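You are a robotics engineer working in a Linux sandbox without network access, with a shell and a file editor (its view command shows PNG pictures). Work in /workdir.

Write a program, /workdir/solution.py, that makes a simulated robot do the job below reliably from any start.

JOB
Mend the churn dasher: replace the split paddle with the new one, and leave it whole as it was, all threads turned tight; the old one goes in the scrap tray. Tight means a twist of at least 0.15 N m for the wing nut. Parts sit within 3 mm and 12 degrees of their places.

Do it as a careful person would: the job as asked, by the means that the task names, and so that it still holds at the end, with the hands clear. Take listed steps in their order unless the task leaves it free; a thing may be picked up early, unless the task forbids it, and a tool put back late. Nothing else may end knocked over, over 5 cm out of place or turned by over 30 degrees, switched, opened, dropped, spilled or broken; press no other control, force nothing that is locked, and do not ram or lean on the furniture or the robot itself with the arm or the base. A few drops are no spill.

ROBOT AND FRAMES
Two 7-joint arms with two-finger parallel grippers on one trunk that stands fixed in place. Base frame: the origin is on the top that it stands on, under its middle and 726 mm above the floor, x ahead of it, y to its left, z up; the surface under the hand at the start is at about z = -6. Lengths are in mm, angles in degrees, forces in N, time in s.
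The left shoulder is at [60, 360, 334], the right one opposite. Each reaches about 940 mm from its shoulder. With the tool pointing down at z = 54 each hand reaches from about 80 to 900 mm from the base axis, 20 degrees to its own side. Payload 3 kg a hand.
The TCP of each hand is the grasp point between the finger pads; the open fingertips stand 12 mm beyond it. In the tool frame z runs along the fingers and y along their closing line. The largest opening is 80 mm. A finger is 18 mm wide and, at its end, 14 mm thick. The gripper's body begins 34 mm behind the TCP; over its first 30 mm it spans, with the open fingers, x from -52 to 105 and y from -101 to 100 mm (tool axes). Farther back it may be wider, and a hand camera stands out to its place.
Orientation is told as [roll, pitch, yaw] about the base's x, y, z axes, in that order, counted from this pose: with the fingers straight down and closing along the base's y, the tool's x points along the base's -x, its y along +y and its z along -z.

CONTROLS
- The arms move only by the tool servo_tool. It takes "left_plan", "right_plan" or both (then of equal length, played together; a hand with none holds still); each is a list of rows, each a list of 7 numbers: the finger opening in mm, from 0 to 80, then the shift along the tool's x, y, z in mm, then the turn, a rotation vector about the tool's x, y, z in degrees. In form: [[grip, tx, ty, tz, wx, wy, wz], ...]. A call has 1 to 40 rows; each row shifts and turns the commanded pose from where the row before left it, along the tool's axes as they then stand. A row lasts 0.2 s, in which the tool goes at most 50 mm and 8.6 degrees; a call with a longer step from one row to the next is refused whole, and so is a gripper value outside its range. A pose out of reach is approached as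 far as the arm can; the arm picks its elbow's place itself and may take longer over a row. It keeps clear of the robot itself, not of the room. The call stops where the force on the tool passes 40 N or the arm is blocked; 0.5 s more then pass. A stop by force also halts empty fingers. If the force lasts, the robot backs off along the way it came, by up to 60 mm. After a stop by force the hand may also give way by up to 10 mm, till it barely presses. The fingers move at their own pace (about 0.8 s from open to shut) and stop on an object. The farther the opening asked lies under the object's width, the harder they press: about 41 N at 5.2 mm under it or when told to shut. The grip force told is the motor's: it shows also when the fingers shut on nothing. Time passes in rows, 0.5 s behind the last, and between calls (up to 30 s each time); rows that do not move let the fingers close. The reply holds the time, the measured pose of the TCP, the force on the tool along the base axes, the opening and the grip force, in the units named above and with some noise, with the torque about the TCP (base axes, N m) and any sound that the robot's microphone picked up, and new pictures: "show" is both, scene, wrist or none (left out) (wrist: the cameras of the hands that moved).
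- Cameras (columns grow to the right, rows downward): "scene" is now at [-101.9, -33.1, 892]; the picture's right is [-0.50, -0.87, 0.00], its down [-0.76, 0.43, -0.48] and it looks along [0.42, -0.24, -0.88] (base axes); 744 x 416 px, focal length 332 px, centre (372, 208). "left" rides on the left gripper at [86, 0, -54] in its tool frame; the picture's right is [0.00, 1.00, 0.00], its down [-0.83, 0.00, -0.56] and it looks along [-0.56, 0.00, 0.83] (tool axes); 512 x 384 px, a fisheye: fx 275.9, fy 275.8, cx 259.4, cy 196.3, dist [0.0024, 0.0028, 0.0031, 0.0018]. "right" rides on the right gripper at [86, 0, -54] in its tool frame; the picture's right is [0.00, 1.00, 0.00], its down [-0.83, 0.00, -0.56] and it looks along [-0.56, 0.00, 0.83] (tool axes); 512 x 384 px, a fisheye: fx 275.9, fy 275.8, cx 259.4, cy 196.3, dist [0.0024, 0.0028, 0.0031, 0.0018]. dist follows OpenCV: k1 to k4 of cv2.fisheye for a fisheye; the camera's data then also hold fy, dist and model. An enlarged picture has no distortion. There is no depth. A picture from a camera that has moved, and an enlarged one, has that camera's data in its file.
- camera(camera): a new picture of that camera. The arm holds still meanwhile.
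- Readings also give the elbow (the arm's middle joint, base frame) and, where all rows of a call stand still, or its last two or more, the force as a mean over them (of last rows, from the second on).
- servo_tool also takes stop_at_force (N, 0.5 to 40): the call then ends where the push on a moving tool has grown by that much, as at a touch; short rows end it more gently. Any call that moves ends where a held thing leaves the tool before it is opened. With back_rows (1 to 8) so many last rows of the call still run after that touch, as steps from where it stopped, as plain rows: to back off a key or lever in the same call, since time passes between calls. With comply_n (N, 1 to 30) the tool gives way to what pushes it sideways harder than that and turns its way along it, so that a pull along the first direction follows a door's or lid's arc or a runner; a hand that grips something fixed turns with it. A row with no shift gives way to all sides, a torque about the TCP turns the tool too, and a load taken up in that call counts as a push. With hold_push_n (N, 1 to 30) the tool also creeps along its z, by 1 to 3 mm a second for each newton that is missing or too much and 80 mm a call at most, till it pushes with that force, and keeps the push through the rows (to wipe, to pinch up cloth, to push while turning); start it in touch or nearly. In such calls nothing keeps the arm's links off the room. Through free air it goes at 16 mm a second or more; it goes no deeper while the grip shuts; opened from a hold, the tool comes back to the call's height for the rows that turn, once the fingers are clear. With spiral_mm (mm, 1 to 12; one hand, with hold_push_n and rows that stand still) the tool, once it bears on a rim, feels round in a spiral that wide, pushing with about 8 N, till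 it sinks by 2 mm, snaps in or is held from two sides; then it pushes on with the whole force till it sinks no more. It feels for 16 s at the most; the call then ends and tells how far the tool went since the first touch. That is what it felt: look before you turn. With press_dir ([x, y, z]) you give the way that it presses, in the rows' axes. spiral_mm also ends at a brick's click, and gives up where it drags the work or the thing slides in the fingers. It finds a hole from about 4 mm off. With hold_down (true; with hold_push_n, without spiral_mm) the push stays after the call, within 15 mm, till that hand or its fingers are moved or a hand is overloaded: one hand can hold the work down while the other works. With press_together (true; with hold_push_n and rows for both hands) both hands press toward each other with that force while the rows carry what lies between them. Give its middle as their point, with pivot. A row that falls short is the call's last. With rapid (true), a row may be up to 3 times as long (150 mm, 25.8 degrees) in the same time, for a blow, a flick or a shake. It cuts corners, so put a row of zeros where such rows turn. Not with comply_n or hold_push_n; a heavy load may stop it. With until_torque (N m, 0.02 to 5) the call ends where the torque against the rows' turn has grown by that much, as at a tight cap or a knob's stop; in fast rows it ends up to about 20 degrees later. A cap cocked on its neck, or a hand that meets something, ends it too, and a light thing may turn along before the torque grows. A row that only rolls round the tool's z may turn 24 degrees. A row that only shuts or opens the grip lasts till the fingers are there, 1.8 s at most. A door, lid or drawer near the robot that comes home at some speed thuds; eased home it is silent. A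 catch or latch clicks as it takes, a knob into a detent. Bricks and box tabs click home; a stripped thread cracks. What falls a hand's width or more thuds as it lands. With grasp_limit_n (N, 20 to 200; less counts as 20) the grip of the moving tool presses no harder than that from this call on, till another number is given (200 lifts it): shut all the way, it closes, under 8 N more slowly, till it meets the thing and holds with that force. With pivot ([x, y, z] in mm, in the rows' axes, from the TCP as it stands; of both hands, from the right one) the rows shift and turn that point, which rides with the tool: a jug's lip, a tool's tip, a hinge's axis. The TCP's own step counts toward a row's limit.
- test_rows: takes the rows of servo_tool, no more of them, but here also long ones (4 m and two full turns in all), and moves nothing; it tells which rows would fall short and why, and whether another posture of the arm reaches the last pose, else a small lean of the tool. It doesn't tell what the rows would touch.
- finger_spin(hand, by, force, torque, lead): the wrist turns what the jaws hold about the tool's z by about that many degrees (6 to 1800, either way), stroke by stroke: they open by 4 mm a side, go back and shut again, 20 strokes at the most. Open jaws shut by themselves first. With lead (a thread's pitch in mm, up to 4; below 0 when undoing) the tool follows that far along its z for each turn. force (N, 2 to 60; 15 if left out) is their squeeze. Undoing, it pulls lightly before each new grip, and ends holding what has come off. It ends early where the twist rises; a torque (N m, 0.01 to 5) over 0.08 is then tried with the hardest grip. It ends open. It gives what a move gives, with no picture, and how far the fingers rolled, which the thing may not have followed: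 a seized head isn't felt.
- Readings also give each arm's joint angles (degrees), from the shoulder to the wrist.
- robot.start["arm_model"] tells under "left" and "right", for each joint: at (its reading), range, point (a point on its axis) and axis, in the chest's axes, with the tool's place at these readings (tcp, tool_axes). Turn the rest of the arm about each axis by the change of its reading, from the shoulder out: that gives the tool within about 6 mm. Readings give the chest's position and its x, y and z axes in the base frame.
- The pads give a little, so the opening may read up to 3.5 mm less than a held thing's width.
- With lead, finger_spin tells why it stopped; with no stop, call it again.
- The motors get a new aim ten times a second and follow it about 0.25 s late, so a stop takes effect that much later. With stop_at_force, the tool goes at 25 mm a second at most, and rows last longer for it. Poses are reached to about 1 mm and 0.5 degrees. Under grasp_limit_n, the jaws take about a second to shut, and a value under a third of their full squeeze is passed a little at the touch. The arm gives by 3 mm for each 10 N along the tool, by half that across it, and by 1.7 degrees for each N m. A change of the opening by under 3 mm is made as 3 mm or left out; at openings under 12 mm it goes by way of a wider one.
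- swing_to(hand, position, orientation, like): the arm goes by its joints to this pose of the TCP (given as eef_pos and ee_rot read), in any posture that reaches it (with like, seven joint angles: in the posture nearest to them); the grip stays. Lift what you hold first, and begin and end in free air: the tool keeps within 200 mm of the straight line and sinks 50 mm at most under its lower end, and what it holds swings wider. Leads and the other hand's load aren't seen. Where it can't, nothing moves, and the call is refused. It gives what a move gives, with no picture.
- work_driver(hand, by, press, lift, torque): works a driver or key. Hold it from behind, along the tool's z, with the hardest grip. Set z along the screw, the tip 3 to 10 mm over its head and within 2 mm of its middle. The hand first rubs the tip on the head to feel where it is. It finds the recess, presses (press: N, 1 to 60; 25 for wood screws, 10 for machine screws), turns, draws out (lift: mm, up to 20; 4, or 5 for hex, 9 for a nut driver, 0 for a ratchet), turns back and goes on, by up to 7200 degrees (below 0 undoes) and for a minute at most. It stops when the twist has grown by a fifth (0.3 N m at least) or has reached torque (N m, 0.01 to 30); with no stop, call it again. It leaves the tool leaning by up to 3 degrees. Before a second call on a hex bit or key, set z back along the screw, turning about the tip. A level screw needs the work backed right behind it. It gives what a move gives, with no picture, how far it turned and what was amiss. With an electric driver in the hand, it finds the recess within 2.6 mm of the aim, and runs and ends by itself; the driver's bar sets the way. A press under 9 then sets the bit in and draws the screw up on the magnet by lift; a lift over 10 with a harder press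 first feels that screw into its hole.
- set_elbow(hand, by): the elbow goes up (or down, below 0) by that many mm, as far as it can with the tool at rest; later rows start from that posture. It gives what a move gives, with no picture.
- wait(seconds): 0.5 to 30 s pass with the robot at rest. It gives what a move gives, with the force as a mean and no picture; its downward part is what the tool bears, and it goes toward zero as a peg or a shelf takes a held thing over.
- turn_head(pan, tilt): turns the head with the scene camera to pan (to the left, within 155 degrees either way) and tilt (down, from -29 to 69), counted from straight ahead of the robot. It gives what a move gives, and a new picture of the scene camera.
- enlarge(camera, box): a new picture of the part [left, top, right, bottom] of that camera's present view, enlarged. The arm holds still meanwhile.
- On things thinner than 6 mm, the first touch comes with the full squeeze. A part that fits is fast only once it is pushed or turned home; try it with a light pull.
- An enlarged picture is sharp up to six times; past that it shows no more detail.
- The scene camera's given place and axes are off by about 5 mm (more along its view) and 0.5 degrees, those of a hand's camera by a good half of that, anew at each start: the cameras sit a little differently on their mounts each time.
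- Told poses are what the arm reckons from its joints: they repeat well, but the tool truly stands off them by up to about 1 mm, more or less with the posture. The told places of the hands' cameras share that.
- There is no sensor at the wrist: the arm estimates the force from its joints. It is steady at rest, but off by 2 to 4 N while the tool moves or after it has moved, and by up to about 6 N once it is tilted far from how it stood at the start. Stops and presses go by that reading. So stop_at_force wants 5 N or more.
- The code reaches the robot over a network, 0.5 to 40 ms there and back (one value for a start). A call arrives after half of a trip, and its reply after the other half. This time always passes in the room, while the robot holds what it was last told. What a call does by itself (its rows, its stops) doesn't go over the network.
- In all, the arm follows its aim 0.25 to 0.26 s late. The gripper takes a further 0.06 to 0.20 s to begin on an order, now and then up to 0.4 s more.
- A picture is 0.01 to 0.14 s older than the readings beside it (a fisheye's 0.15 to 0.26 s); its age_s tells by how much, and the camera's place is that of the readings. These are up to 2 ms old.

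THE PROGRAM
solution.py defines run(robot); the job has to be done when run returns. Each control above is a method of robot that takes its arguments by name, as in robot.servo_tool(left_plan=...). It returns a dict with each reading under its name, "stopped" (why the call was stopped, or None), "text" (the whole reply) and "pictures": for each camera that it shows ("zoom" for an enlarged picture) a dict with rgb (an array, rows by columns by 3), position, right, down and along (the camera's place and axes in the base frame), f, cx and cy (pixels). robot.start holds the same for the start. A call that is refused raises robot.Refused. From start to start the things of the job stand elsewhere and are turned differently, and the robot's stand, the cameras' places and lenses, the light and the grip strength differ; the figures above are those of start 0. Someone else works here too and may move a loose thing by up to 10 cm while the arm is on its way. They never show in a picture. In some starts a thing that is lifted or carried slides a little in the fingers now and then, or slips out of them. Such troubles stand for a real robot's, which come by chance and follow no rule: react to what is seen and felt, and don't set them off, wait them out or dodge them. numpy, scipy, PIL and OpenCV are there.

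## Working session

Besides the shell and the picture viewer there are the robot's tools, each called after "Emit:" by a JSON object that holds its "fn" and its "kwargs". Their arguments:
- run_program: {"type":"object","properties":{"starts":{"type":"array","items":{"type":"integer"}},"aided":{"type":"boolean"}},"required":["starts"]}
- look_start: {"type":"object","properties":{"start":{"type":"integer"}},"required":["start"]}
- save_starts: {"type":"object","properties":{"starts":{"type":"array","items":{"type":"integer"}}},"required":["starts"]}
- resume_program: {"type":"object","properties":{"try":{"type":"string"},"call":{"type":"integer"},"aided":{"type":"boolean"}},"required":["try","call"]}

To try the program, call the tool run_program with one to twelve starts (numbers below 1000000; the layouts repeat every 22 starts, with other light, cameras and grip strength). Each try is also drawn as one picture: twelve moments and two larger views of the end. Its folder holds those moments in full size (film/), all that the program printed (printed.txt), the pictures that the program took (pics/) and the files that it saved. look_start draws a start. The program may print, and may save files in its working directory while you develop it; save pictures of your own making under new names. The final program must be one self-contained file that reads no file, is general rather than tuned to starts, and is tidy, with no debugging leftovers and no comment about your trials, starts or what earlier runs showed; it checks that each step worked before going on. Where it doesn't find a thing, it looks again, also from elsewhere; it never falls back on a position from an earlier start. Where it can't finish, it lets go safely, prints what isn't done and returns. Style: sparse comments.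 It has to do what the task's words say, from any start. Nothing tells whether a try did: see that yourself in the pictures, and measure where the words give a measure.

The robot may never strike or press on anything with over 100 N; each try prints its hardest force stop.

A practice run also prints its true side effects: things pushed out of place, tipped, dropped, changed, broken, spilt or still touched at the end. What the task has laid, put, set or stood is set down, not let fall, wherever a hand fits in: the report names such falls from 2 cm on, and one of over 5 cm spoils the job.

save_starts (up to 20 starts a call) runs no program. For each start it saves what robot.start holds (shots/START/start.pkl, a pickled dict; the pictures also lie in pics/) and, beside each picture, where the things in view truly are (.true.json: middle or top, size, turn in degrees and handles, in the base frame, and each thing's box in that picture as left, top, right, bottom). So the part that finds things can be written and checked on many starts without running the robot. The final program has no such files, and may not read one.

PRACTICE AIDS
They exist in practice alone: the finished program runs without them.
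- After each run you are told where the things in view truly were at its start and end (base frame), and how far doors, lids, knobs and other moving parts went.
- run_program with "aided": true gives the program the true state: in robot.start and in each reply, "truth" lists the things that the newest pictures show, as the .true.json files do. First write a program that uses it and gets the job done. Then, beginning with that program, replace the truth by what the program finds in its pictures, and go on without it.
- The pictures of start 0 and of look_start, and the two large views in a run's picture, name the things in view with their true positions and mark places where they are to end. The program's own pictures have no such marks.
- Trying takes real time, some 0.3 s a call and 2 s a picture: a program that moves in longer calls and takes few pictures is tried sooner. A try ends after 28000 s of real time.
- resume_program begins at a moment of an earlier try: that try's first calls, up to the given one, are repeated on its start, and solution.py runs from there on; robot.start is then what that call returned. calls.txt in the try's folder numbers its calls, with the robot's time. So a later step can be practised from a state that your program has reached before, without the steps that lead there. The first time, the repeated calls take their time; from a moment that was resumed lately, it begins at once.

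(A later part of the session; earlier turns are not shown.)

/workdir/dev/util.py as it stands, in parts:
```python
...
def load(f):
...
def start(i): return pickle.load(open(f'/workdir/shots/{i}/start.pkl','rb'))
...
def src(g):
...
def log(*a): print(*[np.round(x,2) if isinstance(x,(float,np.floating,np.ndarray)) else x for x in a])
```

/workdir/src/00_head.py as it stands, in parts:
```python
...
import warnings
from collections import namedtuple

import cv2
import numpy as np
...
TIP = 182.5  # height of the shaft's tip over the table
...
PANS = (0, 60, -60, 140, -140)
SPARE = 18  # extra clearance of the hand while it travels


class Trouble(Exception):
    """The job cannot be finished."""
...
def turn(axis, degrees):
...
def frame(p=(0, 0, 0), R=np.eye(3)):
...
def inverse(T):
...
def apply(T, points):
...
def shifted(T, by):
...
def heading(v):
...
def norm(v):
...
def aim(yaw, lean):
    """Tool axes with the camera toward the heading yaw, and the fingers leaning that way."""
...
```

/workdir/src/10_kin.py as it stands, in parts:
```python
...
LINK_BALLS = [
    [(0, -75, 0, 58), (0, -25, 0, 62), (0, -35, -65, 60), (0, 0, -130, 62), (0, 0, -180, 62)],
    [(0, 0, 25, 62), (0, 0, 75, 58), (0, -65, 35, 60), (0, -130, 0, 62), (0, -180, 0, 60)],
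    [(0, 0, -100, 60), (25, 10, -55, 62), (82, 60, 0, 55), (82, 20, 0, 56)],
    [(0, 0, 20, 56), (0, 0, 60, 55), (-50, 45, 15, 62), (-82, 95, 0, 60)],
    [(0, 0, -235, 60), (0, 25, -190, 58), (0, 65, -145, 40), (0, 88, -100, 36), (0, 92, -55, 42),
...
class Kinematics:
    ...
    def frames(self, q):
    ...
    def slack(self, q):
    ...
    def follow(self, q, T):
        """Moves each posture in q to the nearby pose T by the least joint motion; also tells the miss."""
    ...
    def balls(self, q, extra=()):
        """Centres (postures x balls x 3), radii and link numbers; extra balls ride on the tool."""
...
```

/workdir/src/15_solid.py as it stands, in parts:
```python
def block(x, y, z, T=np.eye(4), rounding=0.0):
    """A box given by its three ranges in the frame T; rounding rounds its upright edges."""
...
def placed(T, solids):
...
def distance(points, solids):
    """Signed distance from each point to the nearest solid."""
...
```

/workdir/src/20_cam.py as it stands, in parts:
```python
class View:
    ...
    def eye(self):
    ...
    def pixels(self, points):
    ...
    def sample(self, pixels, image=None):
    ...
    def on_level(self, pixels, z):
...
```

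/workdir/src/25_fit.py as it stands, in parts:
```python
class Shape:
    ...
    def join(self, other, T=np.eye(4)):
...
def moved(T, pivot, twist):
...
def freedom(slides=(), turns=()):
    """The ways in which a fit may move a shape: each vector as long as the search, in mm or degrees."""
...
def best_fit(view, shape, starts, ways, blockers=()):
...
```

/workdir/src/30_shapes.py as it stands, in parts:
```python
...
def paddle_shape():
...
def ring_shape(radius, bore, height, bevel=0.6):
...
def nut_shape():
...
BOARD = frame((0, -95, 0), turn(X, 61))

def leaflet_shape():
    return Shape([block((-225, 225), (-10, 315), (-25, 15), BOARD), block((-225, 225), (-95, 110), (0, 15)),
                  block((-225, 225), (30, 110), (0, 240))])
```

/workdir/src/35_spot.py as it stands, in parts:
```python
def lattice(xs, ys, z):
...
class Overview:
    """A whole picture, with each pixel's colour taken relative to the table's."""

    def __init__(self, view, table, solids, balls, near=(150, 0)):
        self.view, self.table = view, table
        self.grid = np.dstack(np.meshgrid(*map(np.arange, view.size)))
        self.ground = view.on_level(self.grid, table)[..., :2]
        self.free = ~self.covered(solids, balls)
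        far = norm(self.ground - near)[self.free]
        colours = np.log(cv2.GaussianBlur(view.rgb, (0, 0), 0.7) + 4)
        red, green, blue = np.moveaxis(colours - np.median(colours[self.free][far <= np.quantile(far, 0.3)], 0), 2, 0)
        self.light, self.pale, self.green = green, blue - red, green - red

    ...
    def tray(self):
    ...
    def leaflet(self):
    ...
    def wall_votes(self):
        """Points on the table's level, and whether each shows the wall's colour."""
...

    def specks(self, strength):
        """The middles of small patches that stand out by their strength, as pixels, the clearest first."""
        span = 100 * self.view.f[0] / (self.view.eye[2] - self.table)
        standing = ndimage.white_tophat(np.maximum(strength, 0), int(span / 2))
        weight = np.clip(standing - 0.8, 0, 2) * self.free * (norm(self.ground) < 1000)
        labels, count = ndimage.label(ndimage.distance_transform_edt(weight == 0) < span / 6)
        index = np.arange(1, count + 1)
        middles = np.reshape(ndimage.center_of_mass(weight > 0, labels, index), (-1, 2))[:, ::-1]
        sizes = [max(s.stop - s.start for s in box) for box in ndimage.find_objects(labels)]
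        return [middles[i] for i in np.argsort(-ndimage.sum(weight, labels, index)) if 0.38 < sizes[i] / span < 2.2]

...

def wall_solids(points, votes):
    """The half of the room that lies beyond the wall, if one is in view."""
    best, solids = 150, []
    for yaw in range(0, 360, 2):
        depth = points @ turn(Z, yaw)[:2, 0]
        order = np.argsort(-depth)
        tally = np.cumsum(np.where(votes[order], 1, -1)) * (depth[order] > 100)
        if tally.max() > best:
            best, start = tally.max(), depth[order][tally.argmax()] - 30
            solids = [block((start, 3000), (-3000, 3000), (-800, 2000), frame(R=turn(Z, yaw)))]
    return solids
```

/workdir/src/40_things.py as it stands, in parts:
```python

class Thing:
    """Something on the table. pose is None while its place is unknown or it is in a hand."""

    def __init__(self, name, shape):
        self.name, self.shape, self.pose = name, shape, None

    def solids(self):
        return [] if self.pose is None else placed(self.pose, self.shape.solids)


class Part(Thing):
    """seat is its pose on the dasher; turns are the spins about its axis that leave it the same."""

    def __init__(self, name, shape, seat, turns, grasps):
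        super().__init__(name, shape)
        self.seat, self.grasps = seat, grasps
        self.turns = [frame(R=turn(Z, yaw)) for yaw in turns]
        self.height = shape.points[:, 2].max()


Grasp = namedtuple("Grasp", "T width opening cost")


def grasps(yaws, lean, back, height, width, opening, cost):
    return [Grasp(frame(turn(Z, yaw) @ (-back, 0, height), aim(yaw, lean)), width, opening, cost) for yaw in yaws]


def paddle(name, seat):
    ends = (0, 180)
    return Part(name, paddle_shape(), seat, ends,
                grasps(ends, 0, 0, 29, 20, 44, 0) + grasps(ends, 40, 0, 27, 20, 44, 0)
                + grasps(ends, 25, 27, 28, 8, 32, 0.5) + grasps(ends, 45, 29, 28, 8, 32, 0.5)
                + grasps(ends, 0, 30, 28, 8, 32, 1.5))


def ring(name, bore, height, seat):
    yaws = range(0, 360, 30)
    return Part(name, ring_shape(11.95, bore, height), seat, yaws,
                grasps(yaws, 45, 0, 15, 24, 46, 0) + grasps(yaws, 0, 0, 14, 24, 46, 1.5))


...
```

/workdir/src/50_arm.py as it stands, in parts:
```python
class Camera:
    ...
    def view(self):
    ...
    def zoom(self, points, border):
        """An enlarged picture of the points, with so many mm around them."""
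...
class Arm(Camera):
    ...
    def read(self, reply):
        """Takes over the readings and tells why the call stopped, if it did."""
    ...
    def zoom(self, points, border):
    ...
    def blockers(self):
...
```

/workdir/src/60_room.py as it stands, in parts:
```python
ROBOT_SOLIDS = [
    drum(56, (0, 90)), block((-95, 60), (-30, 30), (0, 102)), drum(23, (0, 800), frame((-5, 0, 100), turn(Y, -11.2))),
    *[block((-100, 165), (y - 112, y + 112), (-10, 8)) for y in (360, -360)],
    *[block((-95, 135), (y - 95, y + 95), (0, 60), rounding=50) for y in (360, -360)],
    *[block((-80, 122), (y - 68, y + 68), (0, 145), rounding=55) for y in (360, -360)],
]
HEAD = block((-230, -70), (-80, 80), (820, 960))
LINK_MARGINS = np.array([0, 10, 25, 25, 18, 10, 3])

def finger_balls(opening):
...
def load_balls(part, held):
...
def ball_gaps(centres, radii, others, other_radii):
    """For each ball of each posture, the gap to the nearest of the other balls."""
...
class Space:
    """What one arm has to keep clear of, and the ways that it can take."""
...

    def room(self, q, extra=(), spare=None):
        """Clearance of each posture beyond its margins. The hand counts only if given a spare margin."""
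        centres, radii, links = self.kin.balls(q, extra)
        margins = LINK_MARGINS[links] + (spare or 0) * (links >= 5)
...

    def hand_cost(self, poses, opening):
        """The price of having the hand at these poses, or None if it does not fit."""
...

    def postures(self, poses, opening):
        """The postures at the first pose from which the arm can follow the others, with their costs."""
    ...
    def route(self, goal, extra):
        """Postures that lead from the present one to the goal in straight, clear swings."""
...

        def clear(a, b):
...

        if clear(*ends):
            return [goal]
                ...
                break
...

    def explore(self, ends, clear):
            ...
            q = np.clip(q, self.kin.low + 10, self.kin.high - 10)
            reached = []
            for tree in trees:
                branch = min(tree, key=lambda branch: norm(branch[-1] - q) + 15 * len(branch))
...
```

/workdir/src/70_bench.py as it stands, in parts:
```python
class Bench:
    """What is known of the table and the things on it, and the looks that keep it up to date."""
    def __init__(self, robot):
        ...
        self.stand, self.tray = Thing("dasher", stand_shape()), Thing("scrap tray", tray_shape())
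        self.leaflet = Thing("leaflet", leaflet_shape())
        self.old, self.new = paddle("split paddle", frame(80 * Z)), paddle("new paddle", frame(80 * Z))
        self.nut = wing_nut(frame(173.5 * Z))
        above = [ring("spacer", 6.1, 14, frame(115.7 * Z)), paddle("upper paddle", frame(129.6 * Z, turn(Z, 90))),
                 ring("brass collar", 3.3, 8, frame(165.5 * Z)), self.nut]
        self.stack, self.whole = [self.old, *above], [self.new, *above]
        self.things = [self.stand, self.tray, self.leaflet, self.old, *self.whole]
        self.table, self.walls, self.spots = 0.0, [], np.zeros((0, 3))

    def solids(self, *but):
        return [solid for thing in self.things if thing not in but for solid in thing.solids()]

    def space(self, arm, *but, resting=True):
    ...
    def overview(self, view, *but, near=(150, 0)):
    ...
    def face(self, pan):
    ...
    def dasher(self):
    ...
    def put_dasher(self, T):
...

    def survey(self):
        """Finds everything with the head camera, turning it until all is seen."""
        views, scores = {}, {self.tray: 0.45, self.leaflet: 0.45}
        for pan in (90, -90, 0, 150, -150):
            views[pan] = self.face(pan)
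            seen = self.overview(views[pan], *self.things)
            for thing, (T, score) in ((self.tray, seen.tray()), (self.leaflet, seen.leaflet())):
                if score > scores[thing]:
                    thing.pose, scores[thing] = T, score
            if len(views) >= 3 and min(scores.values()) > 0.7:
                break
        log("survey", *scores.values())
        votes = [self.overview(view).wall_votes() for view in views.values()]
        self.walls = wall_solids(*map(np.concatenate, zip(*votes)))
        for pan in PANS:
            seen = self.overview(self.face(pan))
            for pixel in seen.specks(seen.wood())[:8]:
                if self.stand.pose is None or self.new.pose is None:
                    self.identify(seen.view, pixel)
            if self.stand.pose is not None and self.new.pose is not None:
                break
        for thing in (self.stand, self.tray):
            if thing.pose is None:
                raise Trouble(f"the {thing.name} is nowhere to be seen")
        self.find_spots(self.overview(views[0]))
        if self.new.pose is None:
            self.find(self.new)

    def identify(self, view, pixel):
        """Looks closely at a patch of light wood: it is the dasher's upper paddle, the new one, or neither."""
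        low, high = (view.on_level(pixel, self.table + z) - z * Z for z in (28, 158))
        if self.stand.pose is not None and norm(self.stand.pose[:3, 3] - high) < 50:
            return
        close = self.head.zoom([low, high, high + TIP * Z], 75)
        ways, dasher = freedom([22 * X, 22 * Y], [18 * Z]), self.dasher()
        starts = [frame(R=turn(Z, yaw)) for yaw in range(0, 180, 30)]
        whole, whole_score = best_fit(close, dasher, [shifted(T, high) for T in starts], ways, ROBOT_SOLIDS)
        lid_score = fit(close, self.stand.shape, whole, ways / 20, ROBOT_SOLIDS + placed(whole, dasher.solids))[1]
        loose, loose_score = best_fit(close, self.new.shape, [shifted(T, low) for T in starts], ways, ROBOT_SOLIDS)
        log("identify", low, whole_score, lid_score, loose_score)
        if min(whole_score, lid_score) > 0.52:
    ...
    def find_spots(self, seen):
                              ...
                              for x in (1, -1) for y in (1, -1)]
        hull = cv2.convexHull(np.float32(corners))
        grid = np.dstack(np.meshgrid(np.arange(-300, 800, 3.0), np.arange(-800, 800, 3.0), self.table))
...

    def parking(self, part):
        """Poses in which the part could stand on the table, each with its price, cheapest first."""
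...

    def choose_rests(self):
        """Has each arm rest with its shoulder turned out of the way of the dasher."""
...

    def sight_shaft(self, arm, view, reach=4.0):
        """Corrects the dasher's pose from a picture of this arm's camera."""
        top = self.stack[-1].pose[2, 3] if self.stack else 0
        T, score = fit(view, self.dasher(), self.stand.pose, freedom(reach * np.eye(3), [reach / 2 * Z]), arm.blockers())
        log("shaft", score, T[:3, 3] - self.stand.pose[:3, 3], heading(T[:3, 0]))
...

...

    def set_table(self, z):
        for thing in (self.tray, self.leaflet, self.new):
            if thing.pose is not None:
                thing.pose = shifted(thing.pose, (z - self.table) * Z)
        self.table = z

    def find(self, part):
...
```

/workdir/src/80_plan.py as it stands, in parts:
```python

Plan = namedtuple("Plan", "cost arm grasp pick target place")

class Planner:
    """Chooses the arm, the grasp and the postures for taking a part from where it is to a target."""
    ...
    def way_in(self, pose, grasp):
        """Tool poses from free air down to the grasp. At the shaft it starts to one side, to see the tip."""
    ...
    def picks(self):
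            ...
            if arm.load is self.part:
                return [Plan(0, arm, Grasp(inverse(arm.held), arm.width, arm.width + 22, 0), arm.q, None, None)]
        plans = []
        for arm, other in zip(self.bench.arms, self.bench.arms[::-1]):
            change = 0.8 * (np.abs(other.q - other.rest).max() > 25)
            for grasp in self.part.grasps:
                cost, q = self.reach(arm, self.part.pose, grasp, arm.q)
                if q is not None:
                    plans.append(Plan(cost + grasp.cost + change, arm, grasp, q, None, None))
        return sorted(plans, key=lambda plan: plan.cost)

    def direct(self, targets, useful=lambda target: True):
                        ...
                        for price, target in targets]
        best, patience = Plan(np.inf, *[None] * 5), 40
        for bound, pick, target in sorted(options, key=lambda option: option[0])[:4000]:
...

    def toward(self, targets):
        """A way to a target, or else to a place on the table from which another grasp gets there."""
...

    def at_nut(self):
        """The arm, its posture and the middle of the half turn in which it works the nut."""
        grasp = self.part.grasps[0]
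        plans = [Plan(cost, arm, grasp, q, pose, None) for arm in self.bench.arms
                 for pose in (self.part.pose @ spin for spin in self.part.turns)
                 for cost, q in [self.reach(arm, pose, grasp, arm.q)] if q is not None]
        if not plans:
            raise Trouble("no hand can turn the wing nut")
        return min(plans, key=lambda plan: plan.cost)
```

View /workdir/v/a.png

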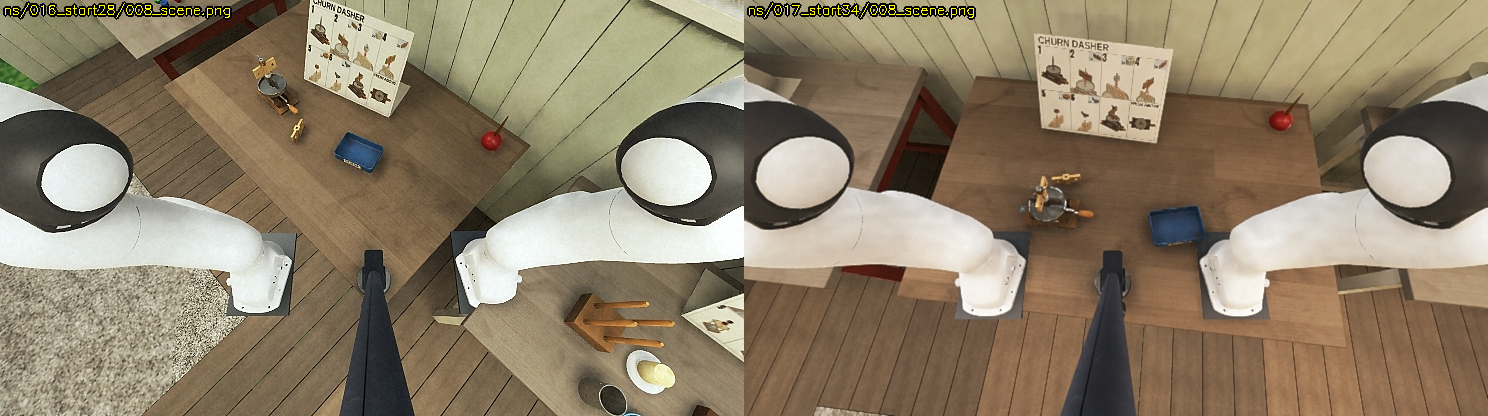

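```bash
cd /workdir && python3 - <<'EOF'
s=open('src/35_spot.py').read()
s=s.replace("self.free * (norm(self.ground) < 1000)","self.free * (norm(self.ground) < 1350)")
a=s.index('    def specks');b=s.index('def wall_solids')
s=s[:a]+'''    def specks(self, strength, size):
        """The middles of patches, about size mm across, that stand out by their strength; the clearest first."""
        span = size * self.view.f[0] / (self.view.eye[2] - self.table)
        standing = ndimage.white_tophat(np.maximum(strength, 0), int(50 * span / size))
        weight = np.clip(standing - 0.8, 0, 2) * self.free * (norm(self.ground) < 1350)
        labels, count = ndimage.label(ndimage.distance_transform_edt(weight == 0) < span / 6)
        index = np.arange(1, count + 1)
        middles = np.reshape(ndimage.center_of_mass(weight > 0, labels, index), (-1, 2))[:, ::-1]
        sizes = [max(s.stop - s.start for s in box) for box in ndimage.find_objects(labels)]
        worth = np.minimum(ndimage.sum(weight, labels, index), span**2 / 10)
        worth /= 1 + (norm(self.view.on_level(middles, self.table)[:, :2] - self.near) / 350) ** 2
        return [middles[i] for i in np.argsort(-worth) if 0.3 < sizes[i] / span < 2.6]

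    def wood(self):
        return np.minimum(self.light / 0.35, 1 + self.green / 0.03) - np.maximum(self.pale - 0.08, 0) / 0.08

    def dark(self):
        return -self.light / 0.35

    def white(self):
        return np.minimum(self.light / 0.3, self.pale / 0.13)

    def brass(self):
        return -self.pale / 0.18

    def steel(self):
        return np.maximum(abs(self.light - ndimage.uniform_filter(self.light, 31)) / 0.2, self.pale / 0.1)


'''+s[b:]
s=s.replace("self.view, self.table = view, table","self.view, self.table, self.near = view, table, near").replace("balls, near=(150, 0)):","balls, near):")
open('src/35_spot.py','w').write(s)

open('src/40_things.py','w').write('''

class Thing:
    """Something on the table. pose is None while its place is unknown or it is in a hand."""

    def __init__(self, name, shape):
        self.name, self.shape, self.pose = name, shape, None

    def solids(self):
        return [] if self.pose is None else placed(self.pose, self.shape.solids)


class Part(Thing):
    """seat is its pose on the dasher, where it may be turned by any of turns. When it has fallen over it
    lies in one of the ways in fallen, and gets back on its foot by being set down in the way propped."""

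    def __init__(self, name, shape, tint, seat, turns, grasps, fallen, propped):
        super().__init__(name, shape)
        self.tint, self.seat, self.grasps, self.fallen, self.propped = tint, seat, grasps, fallen, propped
        self.turns = [frame(R=turn(Z, yaw)) for yaw in turns]
        self.size, _, self.height = np.ptp(shape.points, axis=0)
        self.middle = self.height / 2 * Z
        self.flips = [np.eye(4), frame(2 * self.middle, turn(X, 180))]

    def resting(self, point, R):
        """Its pose with the axes R, its middle over the point and its lowest edge at the point's level."""
        return frame(point - (*(R @ self.middle)[:2], (self.shape.points @ R[2]).min()), R)


Grasp = namedtuple("Grasp", "T width opening cost")


def grasps(yaws, lean, back, height, width, cost):
    return [Grasp(frame(turn(Z, yaw) @ (-back, 0, height), aim(yaw, lean)), width, width + 24, cost) for yaw in yaws]


def paddle(name, tint, seat):
    ends = (0, 180)
    flat = [grasp._replace(T=frame(18 * Z, turn(X, -90)) @ grasp.T) for lean in (-20, 0)
            for grasp in grasps(ends, lean, 0, 5, 36, 2)]
    upright = (grasps(ends, 0, 0, 29, 20, 0) + grasps(ends, 40, 0, 27, 20, 0) + grasps(ends, 25, 27, 28, 8, 0.5)
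               + grasps(ends, 45, 29, 28, 8, 0.5) + grasps(ends, 0, 30, 28, 8, 1.5))
    return Part(name, paddle_shape(), tint, seat, ends, upright + flat, [turn(X, 90), turn(Y, 90)], turn(Y, 90))


def ring(name, tint, bore, height, seat):
    yaws = range(0, 360, 30)
    return Part(name, ring_shape(11.95, bore, height), tint, seat, yaws,
                grasps(yaws, 45, 0, 15, 24, 0) + grasps(yaws, 0, 0, 14, 24, 1.5) + grasps([0], 70, 4, 10, 24, 3),
                [turn(Y, 90)], turn(Y, 25))


def wing_nut(seat):
    nut = Part("wing nut", nut_shape(), Overview.steel, seat, range(0, 360, 30),
               [grasp._replace(opening=50) for grasp in grasps((0, 180), 0, 0, 14, 16, 0)],
               [turn(X, 90) @ turn(Z, roll) for roll in (-20, 20)], turn(X, 25))
    nut.flips = [np.eye(4)]
    return nut
''')

s=open('src/70_bench.py').read()
s=s.replace('''        self.leaflet = Thing("leaflet", leaflet_shape())
        self.old, self.new = paddle("split paddle", frame(80 * Z)), paddle("new paddle", frame(80 * Z))
''','''        self.old = paddle("split paddle", Overview.dark, frame(80 * Z))
        self.new = paddle("new paddle", Overview.wood, frame(80 * Z))
''').replace('''        above = [ring("spacer", 6.1, 14, frame(115.7 * Z)), paddle("upper paddle", frame(129.6 * Z, turn(Z, 90))),
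                 ring("brass collar", 3.3, 8, frame(165.5 * Z)), self.nut]''','''        above = [ring("spacer", Overview.white, 6.1, 14, frame(115.7 * Z)),
                 paddle("upper paddle", Overview.wood, frame(129.6 * Z, turn(Z, 90))),
                 ring("brass collar", Overview.brass, 3.3, 8, frame(165.5 * Z)), self.nut]''').replace("self.tray, self.leaflet, self.old","self.tray, self.old")
s=s.replace("self.table, self.walls, self.spots = 0.0, [], np.zeros((0, 3))","self.table, self.leaflets, self.walls, self.spots = 0.0, [], [], np.zeros((0, 3))")
s=s.replace("        return [solid for thing in self.things if thing not in but for solid in thing.solids()]","""        boards = [solid for T in self.leaflets for solid in placed(T, LEAFLET)]
        return boards + [solid for thing in self.things if thing not in but for solid in thing.solids()]""")
a=s.index('    def survey');b=s.index('        hull = cv2')
s=s[:a]+'''    def survey(self):
        """Finds the dasher, the tray, the obstacles and the bare table with the head camera."""
        views, trays, boards = {}, [], []
        for pan in (90, -90, 0, 150, -150):
            views[pan] = self.face(pan)
            seen = self.overview(views[pan])
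            trays.append(seen.tray())
            boards.append(seen.leaflet())
            if 0 in views and min(max(score for _, score in found) for found in (trays, boards)) > 0.65:
                break
        T, score = max(trays, key=lambda found: found[1])
        self.tray.pose = T if score > 0.45 else None
        for T, score in sorted(boards, key=lambda found: -found[1]):
            if score > 0.5 and all(norm(T[:3, 3] - other[:3, 3]) > 350 for other in self.leaflets):
                self.leaflets.append(T)
        log("survey", *[s for _, s in trays + boards])
        votes = [self.overview(view).wall_votes() for view in views.values()]
        self.walls = wall_solids(*map(np.concatenate, zip(*votes)))
        if not any(self.spot_dasher(self.overview(self.face(pan))) for pan in PANS):
            raise Trouble("the dasher is nowhere to be seen")
        any(self.spot(self.new, self.head, self.face(pan), self.stand.pose[:2, 3]) for pan in PANS)
        self.find_spots(self.overview(views[0]))
        self.choose_rests()

    def spot_dasher(self, seen):
        """Looks closely at each patch of light wood until one is the dasher's upper paddle."""
        for pixel in seen.specks(seen.wood(), 100)[:8]:
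            T = frame(seen.view.on_level(pixel, self.table + 158) - 158 * Z)
            close = self.head.zoom(apply(T, [0 * Z, TIP * Z]), 85)
            for _ in range(2):
                starts = [T @ frame(R=turn(Z, yaw)) for yaw in range(0, 180, 30)]
                T, score = best_fit(close, self.dasher(), starts, freedom([25 * X, 25 * Y], [18 * Z]), ROBOT_SOLIDS)
            log("dasher", T[:3, 3], score)
            if score > 0.5:
                marks = [lattice(side * np.arange(95, 135, 5), (-9, 0, 9), 35) for side in (1, -1)]
                colours = seen.view.sample(seen.view.pixels(apply(T, marks)))
                crank_side = np.argmax((colours[..., 0] - colours[..., 1]).max(1))
                self.put_dasher(T @ frame(R=turn(Z, 180 * crank_side)))
                return True
        return False

    def spot(self, thing, camera, view, near):
        """Searches a whole picture for a loose thing, and takes its pose from a closer look."""
        if thing is self.tray:
            T, score = self.overview(view, near=near).tray()
            log("spot tray", score)
            thing.pose = T if score > 0.6 else None
            return score > 0.6
        seen = self.overview(view, self.tray, near=near)
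        for pixel in seen.specks(thing.tint(seen), thing.size)[:5]:
            point = view.on_level(pixel, self.table + 0.6 * thing.height) - 0.6 * thing.height * Z
            close = camera.zoom([point + thing.middle], thing.size / 2 + 30)
            starts = [thing.resting(point, turn(Z, yaw) @ R) for R in (np.eye(3), *thing.fallen)
                      for yaw in range(0, 360 if thing is self.nut else 180, 30)]
            reach = 5 + thing.size / 5
            T, score = best_fit(close, thing.shape, starts, freedom([reach * X, reach * Y, 5 * Z], [18 * Z]),
                                ROBOT_SOLIDS + self.solids() + [s for arm in self.arms for s in arm.blockers()])
            log("spot", thing.name, camera.name, T[:3, 3], T[2, :3], score)
            if score > 0.55:
                thing.pose = T
                return True
        return False

    def find_spots(self, seen):
        """Lists bare places to put parts down, each with how far it lies outside what surely is table."""
        corners = [(0, 0)] + [apply(T, half * (x, y, 0))[:2] for T, half, _ in self.solids()
                              if T[2, 3] < 30 and norm(T[:3, 3] - self.stand.pose[:3, 3]) < 750
                              for x in (1, -1) for y in (1, -1)]
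'''+s[b:]
a=s.index('    def parking');b=s.index('    def choose_rests')
s=s[:a]+'''    def parking(self, part, R=np.eye(3)):
        """Poses in which the part could stand on the table, each with its price."""
        points = self.spots * (1, 1, 0) + (self.table + 15) * Z
        loose = distance(points, self.solids(part, self.stand, *self.stack))
        fixed = distance(points, [*ROBOT_SOLIDS, *self.stand.solids(), *self.walls])
        prices = (norm(points - self.stand.pose[:3, 3]) / 120 + np.maximum(self.spots[:, 2], 0) / 40
                  + np.maximum(110 - loose, 0) / 25 + np.maximum(90 - fixed, 0) / 30)
        return [(prices[i], part.resting(points[i] - 15 * Z, self.stand.pose[:3, :3] @ turn(Z, yaw) @ R))
                for i in np.argsort(prices) if min(loose[i], fixed[i]) > part.size / 2 + 25 for yaw in range(0, 360, 45)]

    def in_tray(self, part):
        """Poses in which the part, the way up that it is, could rest in the tray."""
        ways = [R for R in (np.eye(3), *part.fallen) if abs(R[2] @ part.pose[2, :3]) > 0.8]
        return [(abs(x) / 20, self.tray.pose @ part.resting(np.array([x, 0, 4]), turn(Z, yaw) @ R))
                for R in ways for x in (0, 18, -18) for yaw in (0, 180)] + [
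                (1 + abs(x) / 20, self.tray.pose @ part.resting(np.array([x, 0, 4]), turn(Z, yaw) @ R))
                for R in ways for x in (0, 22, -22) for yaw in (35, -35, 145, -145)]

'''+s[b:]
a=s.index('    def set_table')
s=s[:a]+'''    def set_table(self, z):
        for thing in (self.tray, self.new):
            if thing.pose is not None:
                thing.pose = shifted(thing.pose, (z - thing.pose[2, 3]) * Z)
        self.table = z
'''
s=s.replace("        top = self.stack[-1].pose[2, 3] if self.stack else 0\n","")
open('src/70_bench.py','w').write(s)

s=open('src/60_room.py').read()
s=s.replace("            reached = []\n","            if self.kin.frames(q)[-1][0, 2, 3] < 250:\n                continue\n            reached = []\n")
open('src/60_room.py','w').write(s)

s=open('src/30_shapes.py').read()
a=s.index('\n\ndef leaflet_shape')
s=s[:a]+'''LEAFLET = [block((-225, 225), (-10, 315), (-25, 15), BOARD), block((-225, 225), (-95, 110), (0, 15)),
           block((-225, 225), (30, 110), (0, 240))]
'''
open('src/30_shapes.py','w').write(s)

s=open('src/80_plan.py').read()
s=s.replace('"cost arm grasp pick target place")','"cost arm grasp source pick target place", defaults=[None] * 6)')
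s=s.replace("arm.width + 22, 0), arm.q, None, None)]","arm.width + 24, 0), None, arm.q)]")
s=s.replace('''            for grasp in self.part.grasps:
                cost, q = self.reach(arm, self.part.pose, grasp, arm.q)
                if q is not None:
                    plans.append(Plan(cost + grasp.cost + change, arm, grasp, q, None, None))
''','''            for grasp, flip in product(self.part.grasps, self.part.flips):
                cost, q = self.reach(arm, self.part.pose @ flip, grasp, arm.q)
                if q is not None:
                    plans.append(Plan(cost + grasp.cost + change, arm, grasp, self.part.pose @ flip, q))
''').replace("Plan(np.inf, *[None] * 5)","Plan(np.inf)")
a=s.index('    def at_nut')
s=s[:a]+'''    def at_nut(self):
        """The arm, its posture and the middle of the half turn in which it works the nut."""
        grasp, plans = self.part.grasps[0], []
        for arm, spin in product(self.bench.arms, self.part.turns):
            cost, q = self.reach(arm, self.part.pose @ spin, grasp, arm.q)
            plans.append(Plan(cost, arm, grasp, self.part.pose @ spin, q))
        best = min(plans, key=lambda plan: plan.cost)
        if best.pick is None:
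            raise Trouble("no hand can turn the wing nut")
        return best
'''
open('src/80_plan.py','w').write(s)
s=open('src/00_head.py').read()
s=s.replace("from collections import namedtuple\n","from collections import namedtuple\nfrom itertools import product\n")
open('src/00_head.py','w').write(s)
EOF
cd dev; cat > sim.py <<'EOF'
# offline dry run of the planner on surveyed worlds
from util import *
src(globals())
class R: pass
def world(d,move=None):
    D=pickle.load(open(d+'/survey.pkl','rb')); r=R(); r.start=start(0); b=Bench(r)
    P=D['poses']
    if len(P)==9: b.leaflets=[P[2]]; P=P[:2]+P[3:]
    else: b.leaflets=D['leaflets']
    for t,p in zip(b.things,P): t.pose=p
    b.walls,b.spots=D['walls'],D['spots']
    for a in b.arms: a.q=a.rest.copy()
    b.choose_rests()
    return b
def travel(b,arm,q,extra):
    other=b.arms[arm is b.arms[0]]; n=''
    if np.abs(other.q-other.rest).max()>5:
        n='r%d'%len(b.space(other,resting=False).route(other.rest,finger_balls(50))); other.q=other.rest
    p=b.space(arm).route(q,extra); L=np.abs(np.diff([arm.q]+p,axis=0)).max(1).sum(); arm.q=q
    return '%s%d/%d'%(n and n+'+',len(p),L)
def carry(b,part,targets,out):
    for _ in range(3):
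        p=Planner(b,part).toward(targets)
        a=travel(b,p.arm,p.pick,finger_balls(p.grasp.opening)); part.pose=None
        if part in b.stack: b.stack.remove(part)
        c=travel(b,p.arm,p.place,finger_balls(p.grasp.width)+load_balls(part,inverse(p.grasp.T))); part.pose=p.target
        out.append('%s %s%d %.0f (%s %s)'%(part.name[:5],p.arm.name[0],np.degrees(np.arccos(-p.grasp.T[2,2])).round(),p.cost,a,c))
        if any(p.target is t for _,t in targets): return
def dry(d):
    t0=time.time(); b=world(d); out=[str([int(a.rest[0]) for a in b.arms])]
    try:
        p=Planner(b,b.nut).at_nut(); b.nut.pose=p.source
        while b.stack: part=b.stack[-1]; carry(b,part,b.in_tray(part) if part is b.old else b.parking(part),out)
        for part in b.whole:
            carry(b,part,[(0,b.stand.pose@part.seat@T) for T in part.turns],out); b.stack.append(part)
    except Trouble as e: out.append('FAIL '+str(e))
    print(d.split('start')[1],'%.0fs'%(time.time()-t0),' | '.join(out),flush=True)
if __name__=='__main__':
    for n in sys.argv[1:]: dry(sorted(glob.glob(f'../runs/*_start{n}/survey.pkl'))[-1][:-11])
EOF
export OMP_NUM_THREADS=1; timeout 500 python3 sim.py 22 23 29 43
```

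```text
Traceback (most recent call last):
  File "/workdir/dev/sim.py", line 39, in <module>
    for n in sys.argv[1:]: dry(sorted(glob.glob(f'../runs/*_start{n}/survey.pkl'))[-1][:-11])
                           ~~~^^^^^^^^^^^^^^^^^^^^^^^^^^^^^^^^^^^^^^^^^^^^^^^^^^^^^^^^^^^^^^^
  File "/workdir/dev/sim.py", line 30, in dry
    t0=time.time(); b=world(d); out=[str([int(a.rest[0]) for a in b.arms])]
                      ~~~~~^^^
  File "/workdir/dev/sim.py", line 13, in world
    b.choose_rests()
    ~~~~~~~~~~~~~~^^
  File "/workdir/src/70_bench.py", line 153, in choose_rests
    worth = np.minimum(gaps, 135) - np.arange(4) - 999 * (self.space(arm).room(postures, spare=SPARE) < 0)
                                                          ~~~~~~~~~~~~~~~~~~~~^^^^^^^^^^^^^^^^^^^^^^^
  File "/workdir/src/60_room.py", line 43, in room
    outer = self.gaps(centres[:, keep], radii[keep]) - margins[keep]
            ~~~~~~~~~^^^^^^^^^^^^^^^^^^^^^^^^^^^^^^^
  File "/workdir/src/60_room.py", line 36, in gaps
    return np.minimum(distance(centres, self.solids) - radii, ball_gaps(centres, radii, *self.other_balls))
                                                              ~~~~~~~~~^^^^^^^^^^^^^^^^^^^^^^^^^^^^^^^^^^^
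  File "/workdir/src/60_room.py", line 25, in ball_gaps
    squares = (centres**2).sum(-1)[..., None] - 2 * centres @ others.swapaxes(-1, -2) + (others**2).sum(-1)[:, None]
              ~~~~~~~~~~~~~~~~~~~~~~~~~~~~~~~~~~~~~~~~~~~~~~~~~~~~~~~~~~~~~~~~~~~~~~~~^~~~~~~~~~~~~~~~~~~~~~~~~~~~~~
ValueError: operands could not be broadcast together with shapes (4,46,71) (71,1) 
```

```bash
cd /workdir && sed -i 's/(others\*\*2).sum(-1)\[:, None\]/(others**2).sum(-1)[..., None, :]/' src/60_room.py; cd dev; export OMP_NUM_THREADS=1; timeout 500 python3 sim.py 22 23 29 43 2>&1 | tail -8
```

```text
22 6s [24, 24] | wing  l0 7 (1/86 2/102) | brass l45 9 (2/92 2/132) | FAIL the left arm finds no clear way
23 9s [24, 24] | wing  r0 5 (2/69 2/73) | brass r45 7 (2/102 1/66) | upper r0 7 (1/134 2/60) | space r45 8 (2/144 2/79) | split r25 10 (1/162 4/393) | new p r0 14 (4/403 4/322) | new p r40 6 (1/49 3/218) | space r45 4 (1/144 2/62) | upper r0 4 (2/151 2/55) | brass r45 4 (2/82 2/66) | wing  r0 3 (2/111 1/67)
29 4s [24, 24] | wing  r0 6 (1/69 2/58) | brass r45 7 (1/108 1/198) | upper l45 7 (r1+1/96 2/46) | space r45 8 (r2+1/73 2/71) | split r25 7 (1/210 3/220) | new p r25 4 (1/108 2/78) | space r45 4 (1/222 1/52) | upper l45 5 (r1+2/71 2/43) | brass l45 5 (1/64 1/47) | wing  r0 5 (r1+1/79 2/61)
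43 4s [24, 85] | wing  l0 7 (r1+1/77 2/48) | brass l45 7 (2/90 1/30) | upper l40 8 (1/42 1/42) | space l45 7 (1/42 1/18) | split r25 10 (r1+1/62 2/186) | new p r40 9 (1/186 3/139) | space r45 4 (2/62 2/42) | upper l40 5 (r2+1/104 1/42) | brass l45 3 (1/36 1/30) | wing  l0 3 (2/124 2/41)
```

```bash
cd /workdir/dev; sed -i 's/change = 0.8 \*/change = 1.5 */' ../src/80_plan.py; export OMP_NUM_THREADS=1; cat > t12.py <<'EOF'
from sim import *
import sim
old=Space.explore
def ex(self,ends,clear):
    t0=time.time()
    log('explore',ends.round(),self.room(ends,(),SPARE),self.kin.frames(ends)[-1][:,:3,3].round().tolist(),[clear(e,e+.01) for e in ends])
    r=old(self,ends,clear); log(time.time()-t0); return r
Space.explore=ex
for n in sys.argv[1:]: dry(sorted(glob.glob(f'../runs/*_start{n}/survey.pkl'))[-1][:-11])
EOF
python3 t12.py 22 23
```

```text
explore [[ 86.  25. -12. 101.   7. 100.   1.]
 [124.  10. -56. 160. -73.  38. -23.]] [23.05 -0.45] [[171.0, -111.0, 226.0], [267.0, 91.0, 85.0]] [True, True]
0.76
explore [[124.  10. -56. 160. -73.  38. -23.]
 [135.  -3. -54. 136.  -4.  46. -47.]] [-0.45 67.49] [[267.0, 91.0, 85.0], [143.0, -127.0, 240.0]] [True, True]
22 6s [24, 24] | wing  l0 7 (1/86 2/102) | brass l45 9 (2/92 2/132) | FAIL the left arm finds no clear way
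explore [[ 24. -15.   0.  50.   0. 110.   0.]
 [ 64.  48.  13.  64. -10.  70. -35.]] [ 5.4  37.23] [[372.0, -221.0, 903.0], [291.0, 368.0, 225.0]] [True, True]
0.02
explore [[  39.   28.   34.  106.  -44.   32. -131.]
 [  25.  -35.   94.  162. -150.  -21.   67.]] [47.94  4.78] [[302.0, 300.0, 239.0], [26.0, -160.0, 102.0]] [True, True]
0.81
explore [[  25.  -35.   94.  162. -150.  -21.   67.]
 [  18.   55.   72.  128.  -70.   56.   79.]] [ 4.78 -0.71] [[26.0, -160.0, 102.0], [57.0, 157.0, 98.0]] [True, True]
1.01
explore [[ 18.  55.  72. 128. -70.  56.  79.]
 [ -7. -59. 108. 124.  71.  60. -83.]] [-0.71 -4.56] [[57.0, 157.0, 98.0], [-54.0, 164.0, 98.0]] [True, True]
0.86
explore [[ -20.  -56.  121.  108.   22.   75.  -53.]
 [  44.   30.   25.  105.  -71.   20. -107.]] [ 9.43 49.35] [[-30.0, 145.0, 97.0], [319.0, 322.0, 237.0]] [True, True]
0.94
23 9s [24, 24] | wing  r0 5 (2/69 2/73) | brass r45 7 (2/102 1/66) | upper r0 7 (1/134 2/60) | space r45 8 (2/144 2/79) | split r25 10 (1/162 4/393) | new p r0 14 (4/403 4/322) | new p r40 6 (1/49 3/218) | space r45 4 (1/144 2/62) | upper r0 4 (2/151 2/55) | brass r45 4 (2/82 2/66) | wing  r0 3 (2/111 1/67)
```

```bash
cd /workdir && python3 - <<'EOF'
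s=open('src/60_room.py').read()
a=s.index('    def room');b=s.index('    def hand_cost')
s=s[:a]+'''    def clearance(self, q, extra=(), last_link=6):
        """The gap around each ball of each posture, and the balls' links."""
        centres, radii, links = self.kin.balls(q, extra)
        keep, base = (links > 0) & (links <= last_link), links <= 1
        own = ball_gaps(centres[:, keep], radii[keep], centres[:, base], radii[base]) + 999 * (links[keep] < 5)
        return np.minimum(self.gaps(centres[:, keep], radii[keep]), own), links[keep]

    def room(self, q, last_link=5):
        gaps, links = self.clearance(q, (), last_link)
        return (gaps - WORK_MARGINS[links]).min(1)

'''+s[b:]
s=s.replace("LINK_MARGINS = np.array([0, 10, 25, 25, 18, 10, 3])","WORK_MARGINS = np.array([0, 10, 25, 25, 18, 10, 10])\nTRAVEL_MARGINS = np.array([0, 12, 35, 35, 30, 28, 22])")
a=s.index('        lack =');b=s.index('        if clear(*ends)')
s=s[:a]+'''        at_ends, links = self.clearance(ends, extra)
        least = np.minimum(at_ends * 0.6, at_ends - 1)

        def clear(a, b):
            q = np.linspace(a, b, int(np.abs(b - a).max() / 1.5) + 2)
            away = np.abs(q[:, None] - ends).max(2, keepdims=True)
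            needed = np.minimum(TRAVEL_MARGINS[links], (least + np.maximum(away - 8, 0)).min(1))
            return all((self.clearance(q[::k], extra)[0] >= needed[::k]).all() for k in (7, 1))

'''+s[b:]
open('src/60_room.py','w').write(s)
s=open('src/00_head.py').read()
s=s.replace("SPARE = 18  # extra clearance of the hand while it travels\n","")
open('src/00_head.py','w').write(s)
s=open('src/70_bench.py').read()
s=s.replace("room(postures, spare=SPARE) < 0","room(postures, 6) < 10").replace("np.maximum(110 - loose, 0) / 25","np.maximum(100 - loose, 0) / 35")
open('src/70_bench.py','w').write(s)
EOF
cd dev; export OMP_NUM_THREADS=1; (python3 sim.py 22 23 24 25 26 27 29 30 31 32 > /tmp/a.txt 2>&1 &  python3 sim.py 33 34 35 36 37 38 39 40 41 42 43 >/tmp/b.txt 2>&1; wait); cat /tmp/a.txt /tmp/b.txt | sed -E 's/ \([^)]*\)//g; s/(wing |brass|upper|space) //g'
```

```text
22 15s [24, 24] | l0 7 | l45 9 | l0 8 | l45 9 | split l25 9 | new p l25 5 | FAIL the left arm finds no clear way
23 6s [24, 24] | r0 5 | r45 6 | r40 7 | r45 8 | split r25 10 | new p r0 11 | new p r25 5 | r45 5 | r40 4 | r45 3 | r0 3
24 13s [24, 24] | l0 5 | l45 7 | l0 8 | l45 8 | split l40 7 | split r25 6 | new p l40 7 | l45 4 | l0 5 | l0 5 | l0 4
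25 4s [24, 24] | l0 5 | l45 5 | l0 6 | l45 6 | split l25 5 | new p l25 7 | l45 3 | l0 4 | l45 3 | l0 3
26 0s [24, 60] | FAIL no hand can turn the wing nut
27 6s [24, 24] | r0 5 | r45 5 | r40 5 | r45 6 | split r45 7 | new p r0 6 | new p r25 5 | r45 4 | r40 3 | r45 3 | r0 3
29 5s [24, 24] | r0 6 | r45 7 | l45 7 | l45 8 | split r25 8 | new p r25 4 | r45 4 | l45 6 | l45 4 | r0 5
30 0s [24, 24] | FAIL no hand can turn the wing nut
31 5s [24, 24] | r0 5 | r45 5 | r0 5 | r45 6 | split r25 7 | new p r25 5 | r45 4 | r0 4 | r45 3 | r0 3
32 5s [24, 24] | l0 7 | l45 7 | l40 7 | l45 8 | split l25 7 | new p l25 5 | l45 4 | l40 4 | l45 4 | l0 5
33 4s [24, 24] | r0 5 | r45 5 | r40 5 | r45 6 | split r25 5 | FAIL no hand can bring the new paddle to its place
34 3s [24, 24] | r0 5 | r45 5 | r40 5 | r45 6 | split r45 8 | FAIL no hand can bring the new paddle to its place
35 5s [24, 24] | r0 5 | r45 5 | r40 6 | r45 8 | split r25 7 | new p r40 6 | r45 5 | r40 3 | r45 4 | r0 3
36 5s [24, 60] | l0 10 | l45 9 | l40 8 | l45 7 | split l45 7 | new p r40 7 | l45 6 | l40 4 | r45 6 | l0 7
37 4s [24, 24] | l0 5 | l45 5 | l0 6 | l45 6 | split l25 5 | new p l45 4 | l45 3 | l0 4 | l45 3 | l0 4
38 10s [24, 24] | r0 5 | r45 6 | r25 6 | r45 9 | split r40 9 | new p l45 6 | r45 10 | r0 3 | r45 3 | r0 3
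39 4s [24, 24] | l0 5 | l45 5 | l0 6 | l45 6 | split l25 5 | new p l25 4 | l45 3 | l0 3 | l45 3 | l0 3
40 4s [24, 24] | l0 5 | l45 5 | l0 6 | l45 7 | split l45 6 | new p l40 5 | l45 4 | l0 4 | l45 4 | l0 3
41 5s [24, 24] | r0 5 | r45 5 | r25 5 | r45 6 | split r25 9 | new p l40 7 | l45 4 | r25 5 | r45 3 | r0 3
42 8s [24, 24] | r0 5 | r45 8 | r25 7 | r45 8 | split r25 6 | new p r40 5 | r45 5 | r40 4 | r0 5 | r0 3
43 5s [24, 85] | l0 7 | l45 6 | l40 6 | l45 9 | split r25 11 | new p r40 9 | r45 5 | l45 5 | l45 3 | l0 3
```

```bash
cd /workdir/dev; export OMP_NUM_THREADS=1; cat > t13.py <<'EOF'
from sim import *
def W(n): return world(sorted(glob.glob(f'../runs/*_start{n}/survey.pkl'))[-1][:-11])
def why(sp,poses,opening):
    balls = np.array(LINK_BALLS[-1] + finger_balls(opening), float)
    g=sp.gaps(np.array([apply(T, balls[:, :3]) for T in poses]), balls[:, 3]).min(0)
    if sp.hand_cost(poses,opening) is None: return 'hand %s %.0f'%(balls[g.argmin()],g.min())
    q=sp.kin.postures(poses[0],6,8); o=[len(q)]
    for T in poses:
        if not len(q): break
        q,m=sp.kin.follow(q,T); r=sp.room(q); s=sp.kin.slack(q); g=(m<1)&(r>0)&(s>6); o.append('%d(m%d r%d s%d)'%(g.sum(),(m>=1).sum(),(r<=0).sum(),(s<=6).sum()) if not g.all() else '.'); q=q[g]
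    return ' '.join(map(str,o))
if __name__=='__main__':
  for n,k in ((26,0),(30,1),(30,0)):
    b=W(n); P=Planner(b,b.nut); arm=b.arms[k]; g=b.nut.grasps[0]
    for spin in b.nut.turns[::2]:
        pose=b.nut.pose@spin; poses=P.way_in(pose,g); poses += [moved(poses[-1], pose[:3, 3], np.r_[0, 0, 0, yaw * Z]) for yaw in (48, 95, 30, -30, -95)]
        print(n,k,round(heading(pose[:3,0])),why(P.spaces[arm],poses,50))
  for n in (33,34):
    b=W(n); 
    for p in b.stack: p.pose=None
    b.stack=[]; P=Planner(b,b.new)
    for g in b.new.grasps[:10]: print(n,round(np.degrees(np.arccos(-g.T[2,2]))),[why(P.spaces[a],P.way_in(b.new.pose,g),g.opening) for a in b.arms[:1]])
EOF
python3 t13.py
```

```text
26 0 -128 4 . 2(m0 r2 s0) . 0(m0 r0 s2)
26 0 -68 0
26 0 -8 0
26 0 52 0
26 0 112 18 . 4(m0 r4 s10) 2(m0 r0 s2) . . 0(m0 r0 s2)
26 0 172 20 . 4(m0 r6 s12) 2(m0 r0 s2) . 0(m0 r0 s2)
30 1 -88 hand [   0.   92. -108.   14.] -39
30 1 -28 hand [   0.  -65. -125.   30.] 1
30 1 32 hand [   0.  -92. -108.   14.] -4
30 1 92 hand [   0.  -92. -108.   14.] -11
30 1 152 hand [   0.   65. -125.   30.] 1
30 1 -148 hand [   0.   92. -108.   14.] -4
30 0 -88 0
30 0 -28 0
30 0 32 0
30 0 92 0
30 0 152 0
30 0 -148 0
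33 0 ['hand [  0. -84. -51.  21.] -31']
33 0 ['hand [  0.  60. -51.  21.] -31']
33 40 ['hand [  0. -84. -51.  21.] -45']
33 40 ['hand [  0.  84. -51.  21.] -22']
33 25 ['hand [  0. -84. -51.  21.] -37']
33 25 ['hand [  0. -84. -51.  21.] -16']
33 45 ['hand [  0. -84. -51.  21.] -31']
33 45 ['hand [  0. -84. -51.  21.] -25']
33 0 ['hand [  0. -60. -51.  21.] -44']
33 0 ['hand [  0.  84. -51.  21.] -25']
34 0 ['hand [  0. -84. -51.  21.] -10']
34 0 ['hand [  0.  84. -51.  21.] -10']
34 40 ['hand [  0. -84. -51.  21.] -9']
34 40 ['hand [  0.  60. -51.  21.] -24']
34 25 ['hand [  0. -84. -51.  21.] -0']
34 25 ['hand [  0.  84. -51.  21.] -21']
34 45 ['hand [  0. -84. -51.  21.] -5']
34 45 ['hand [  0.  60. -51.  21.] -26']
34 0 ['hand [  0. -84. -51.  21.] 3']
34 0 ['hand [  0.  60. -51.  21.] -11']
```

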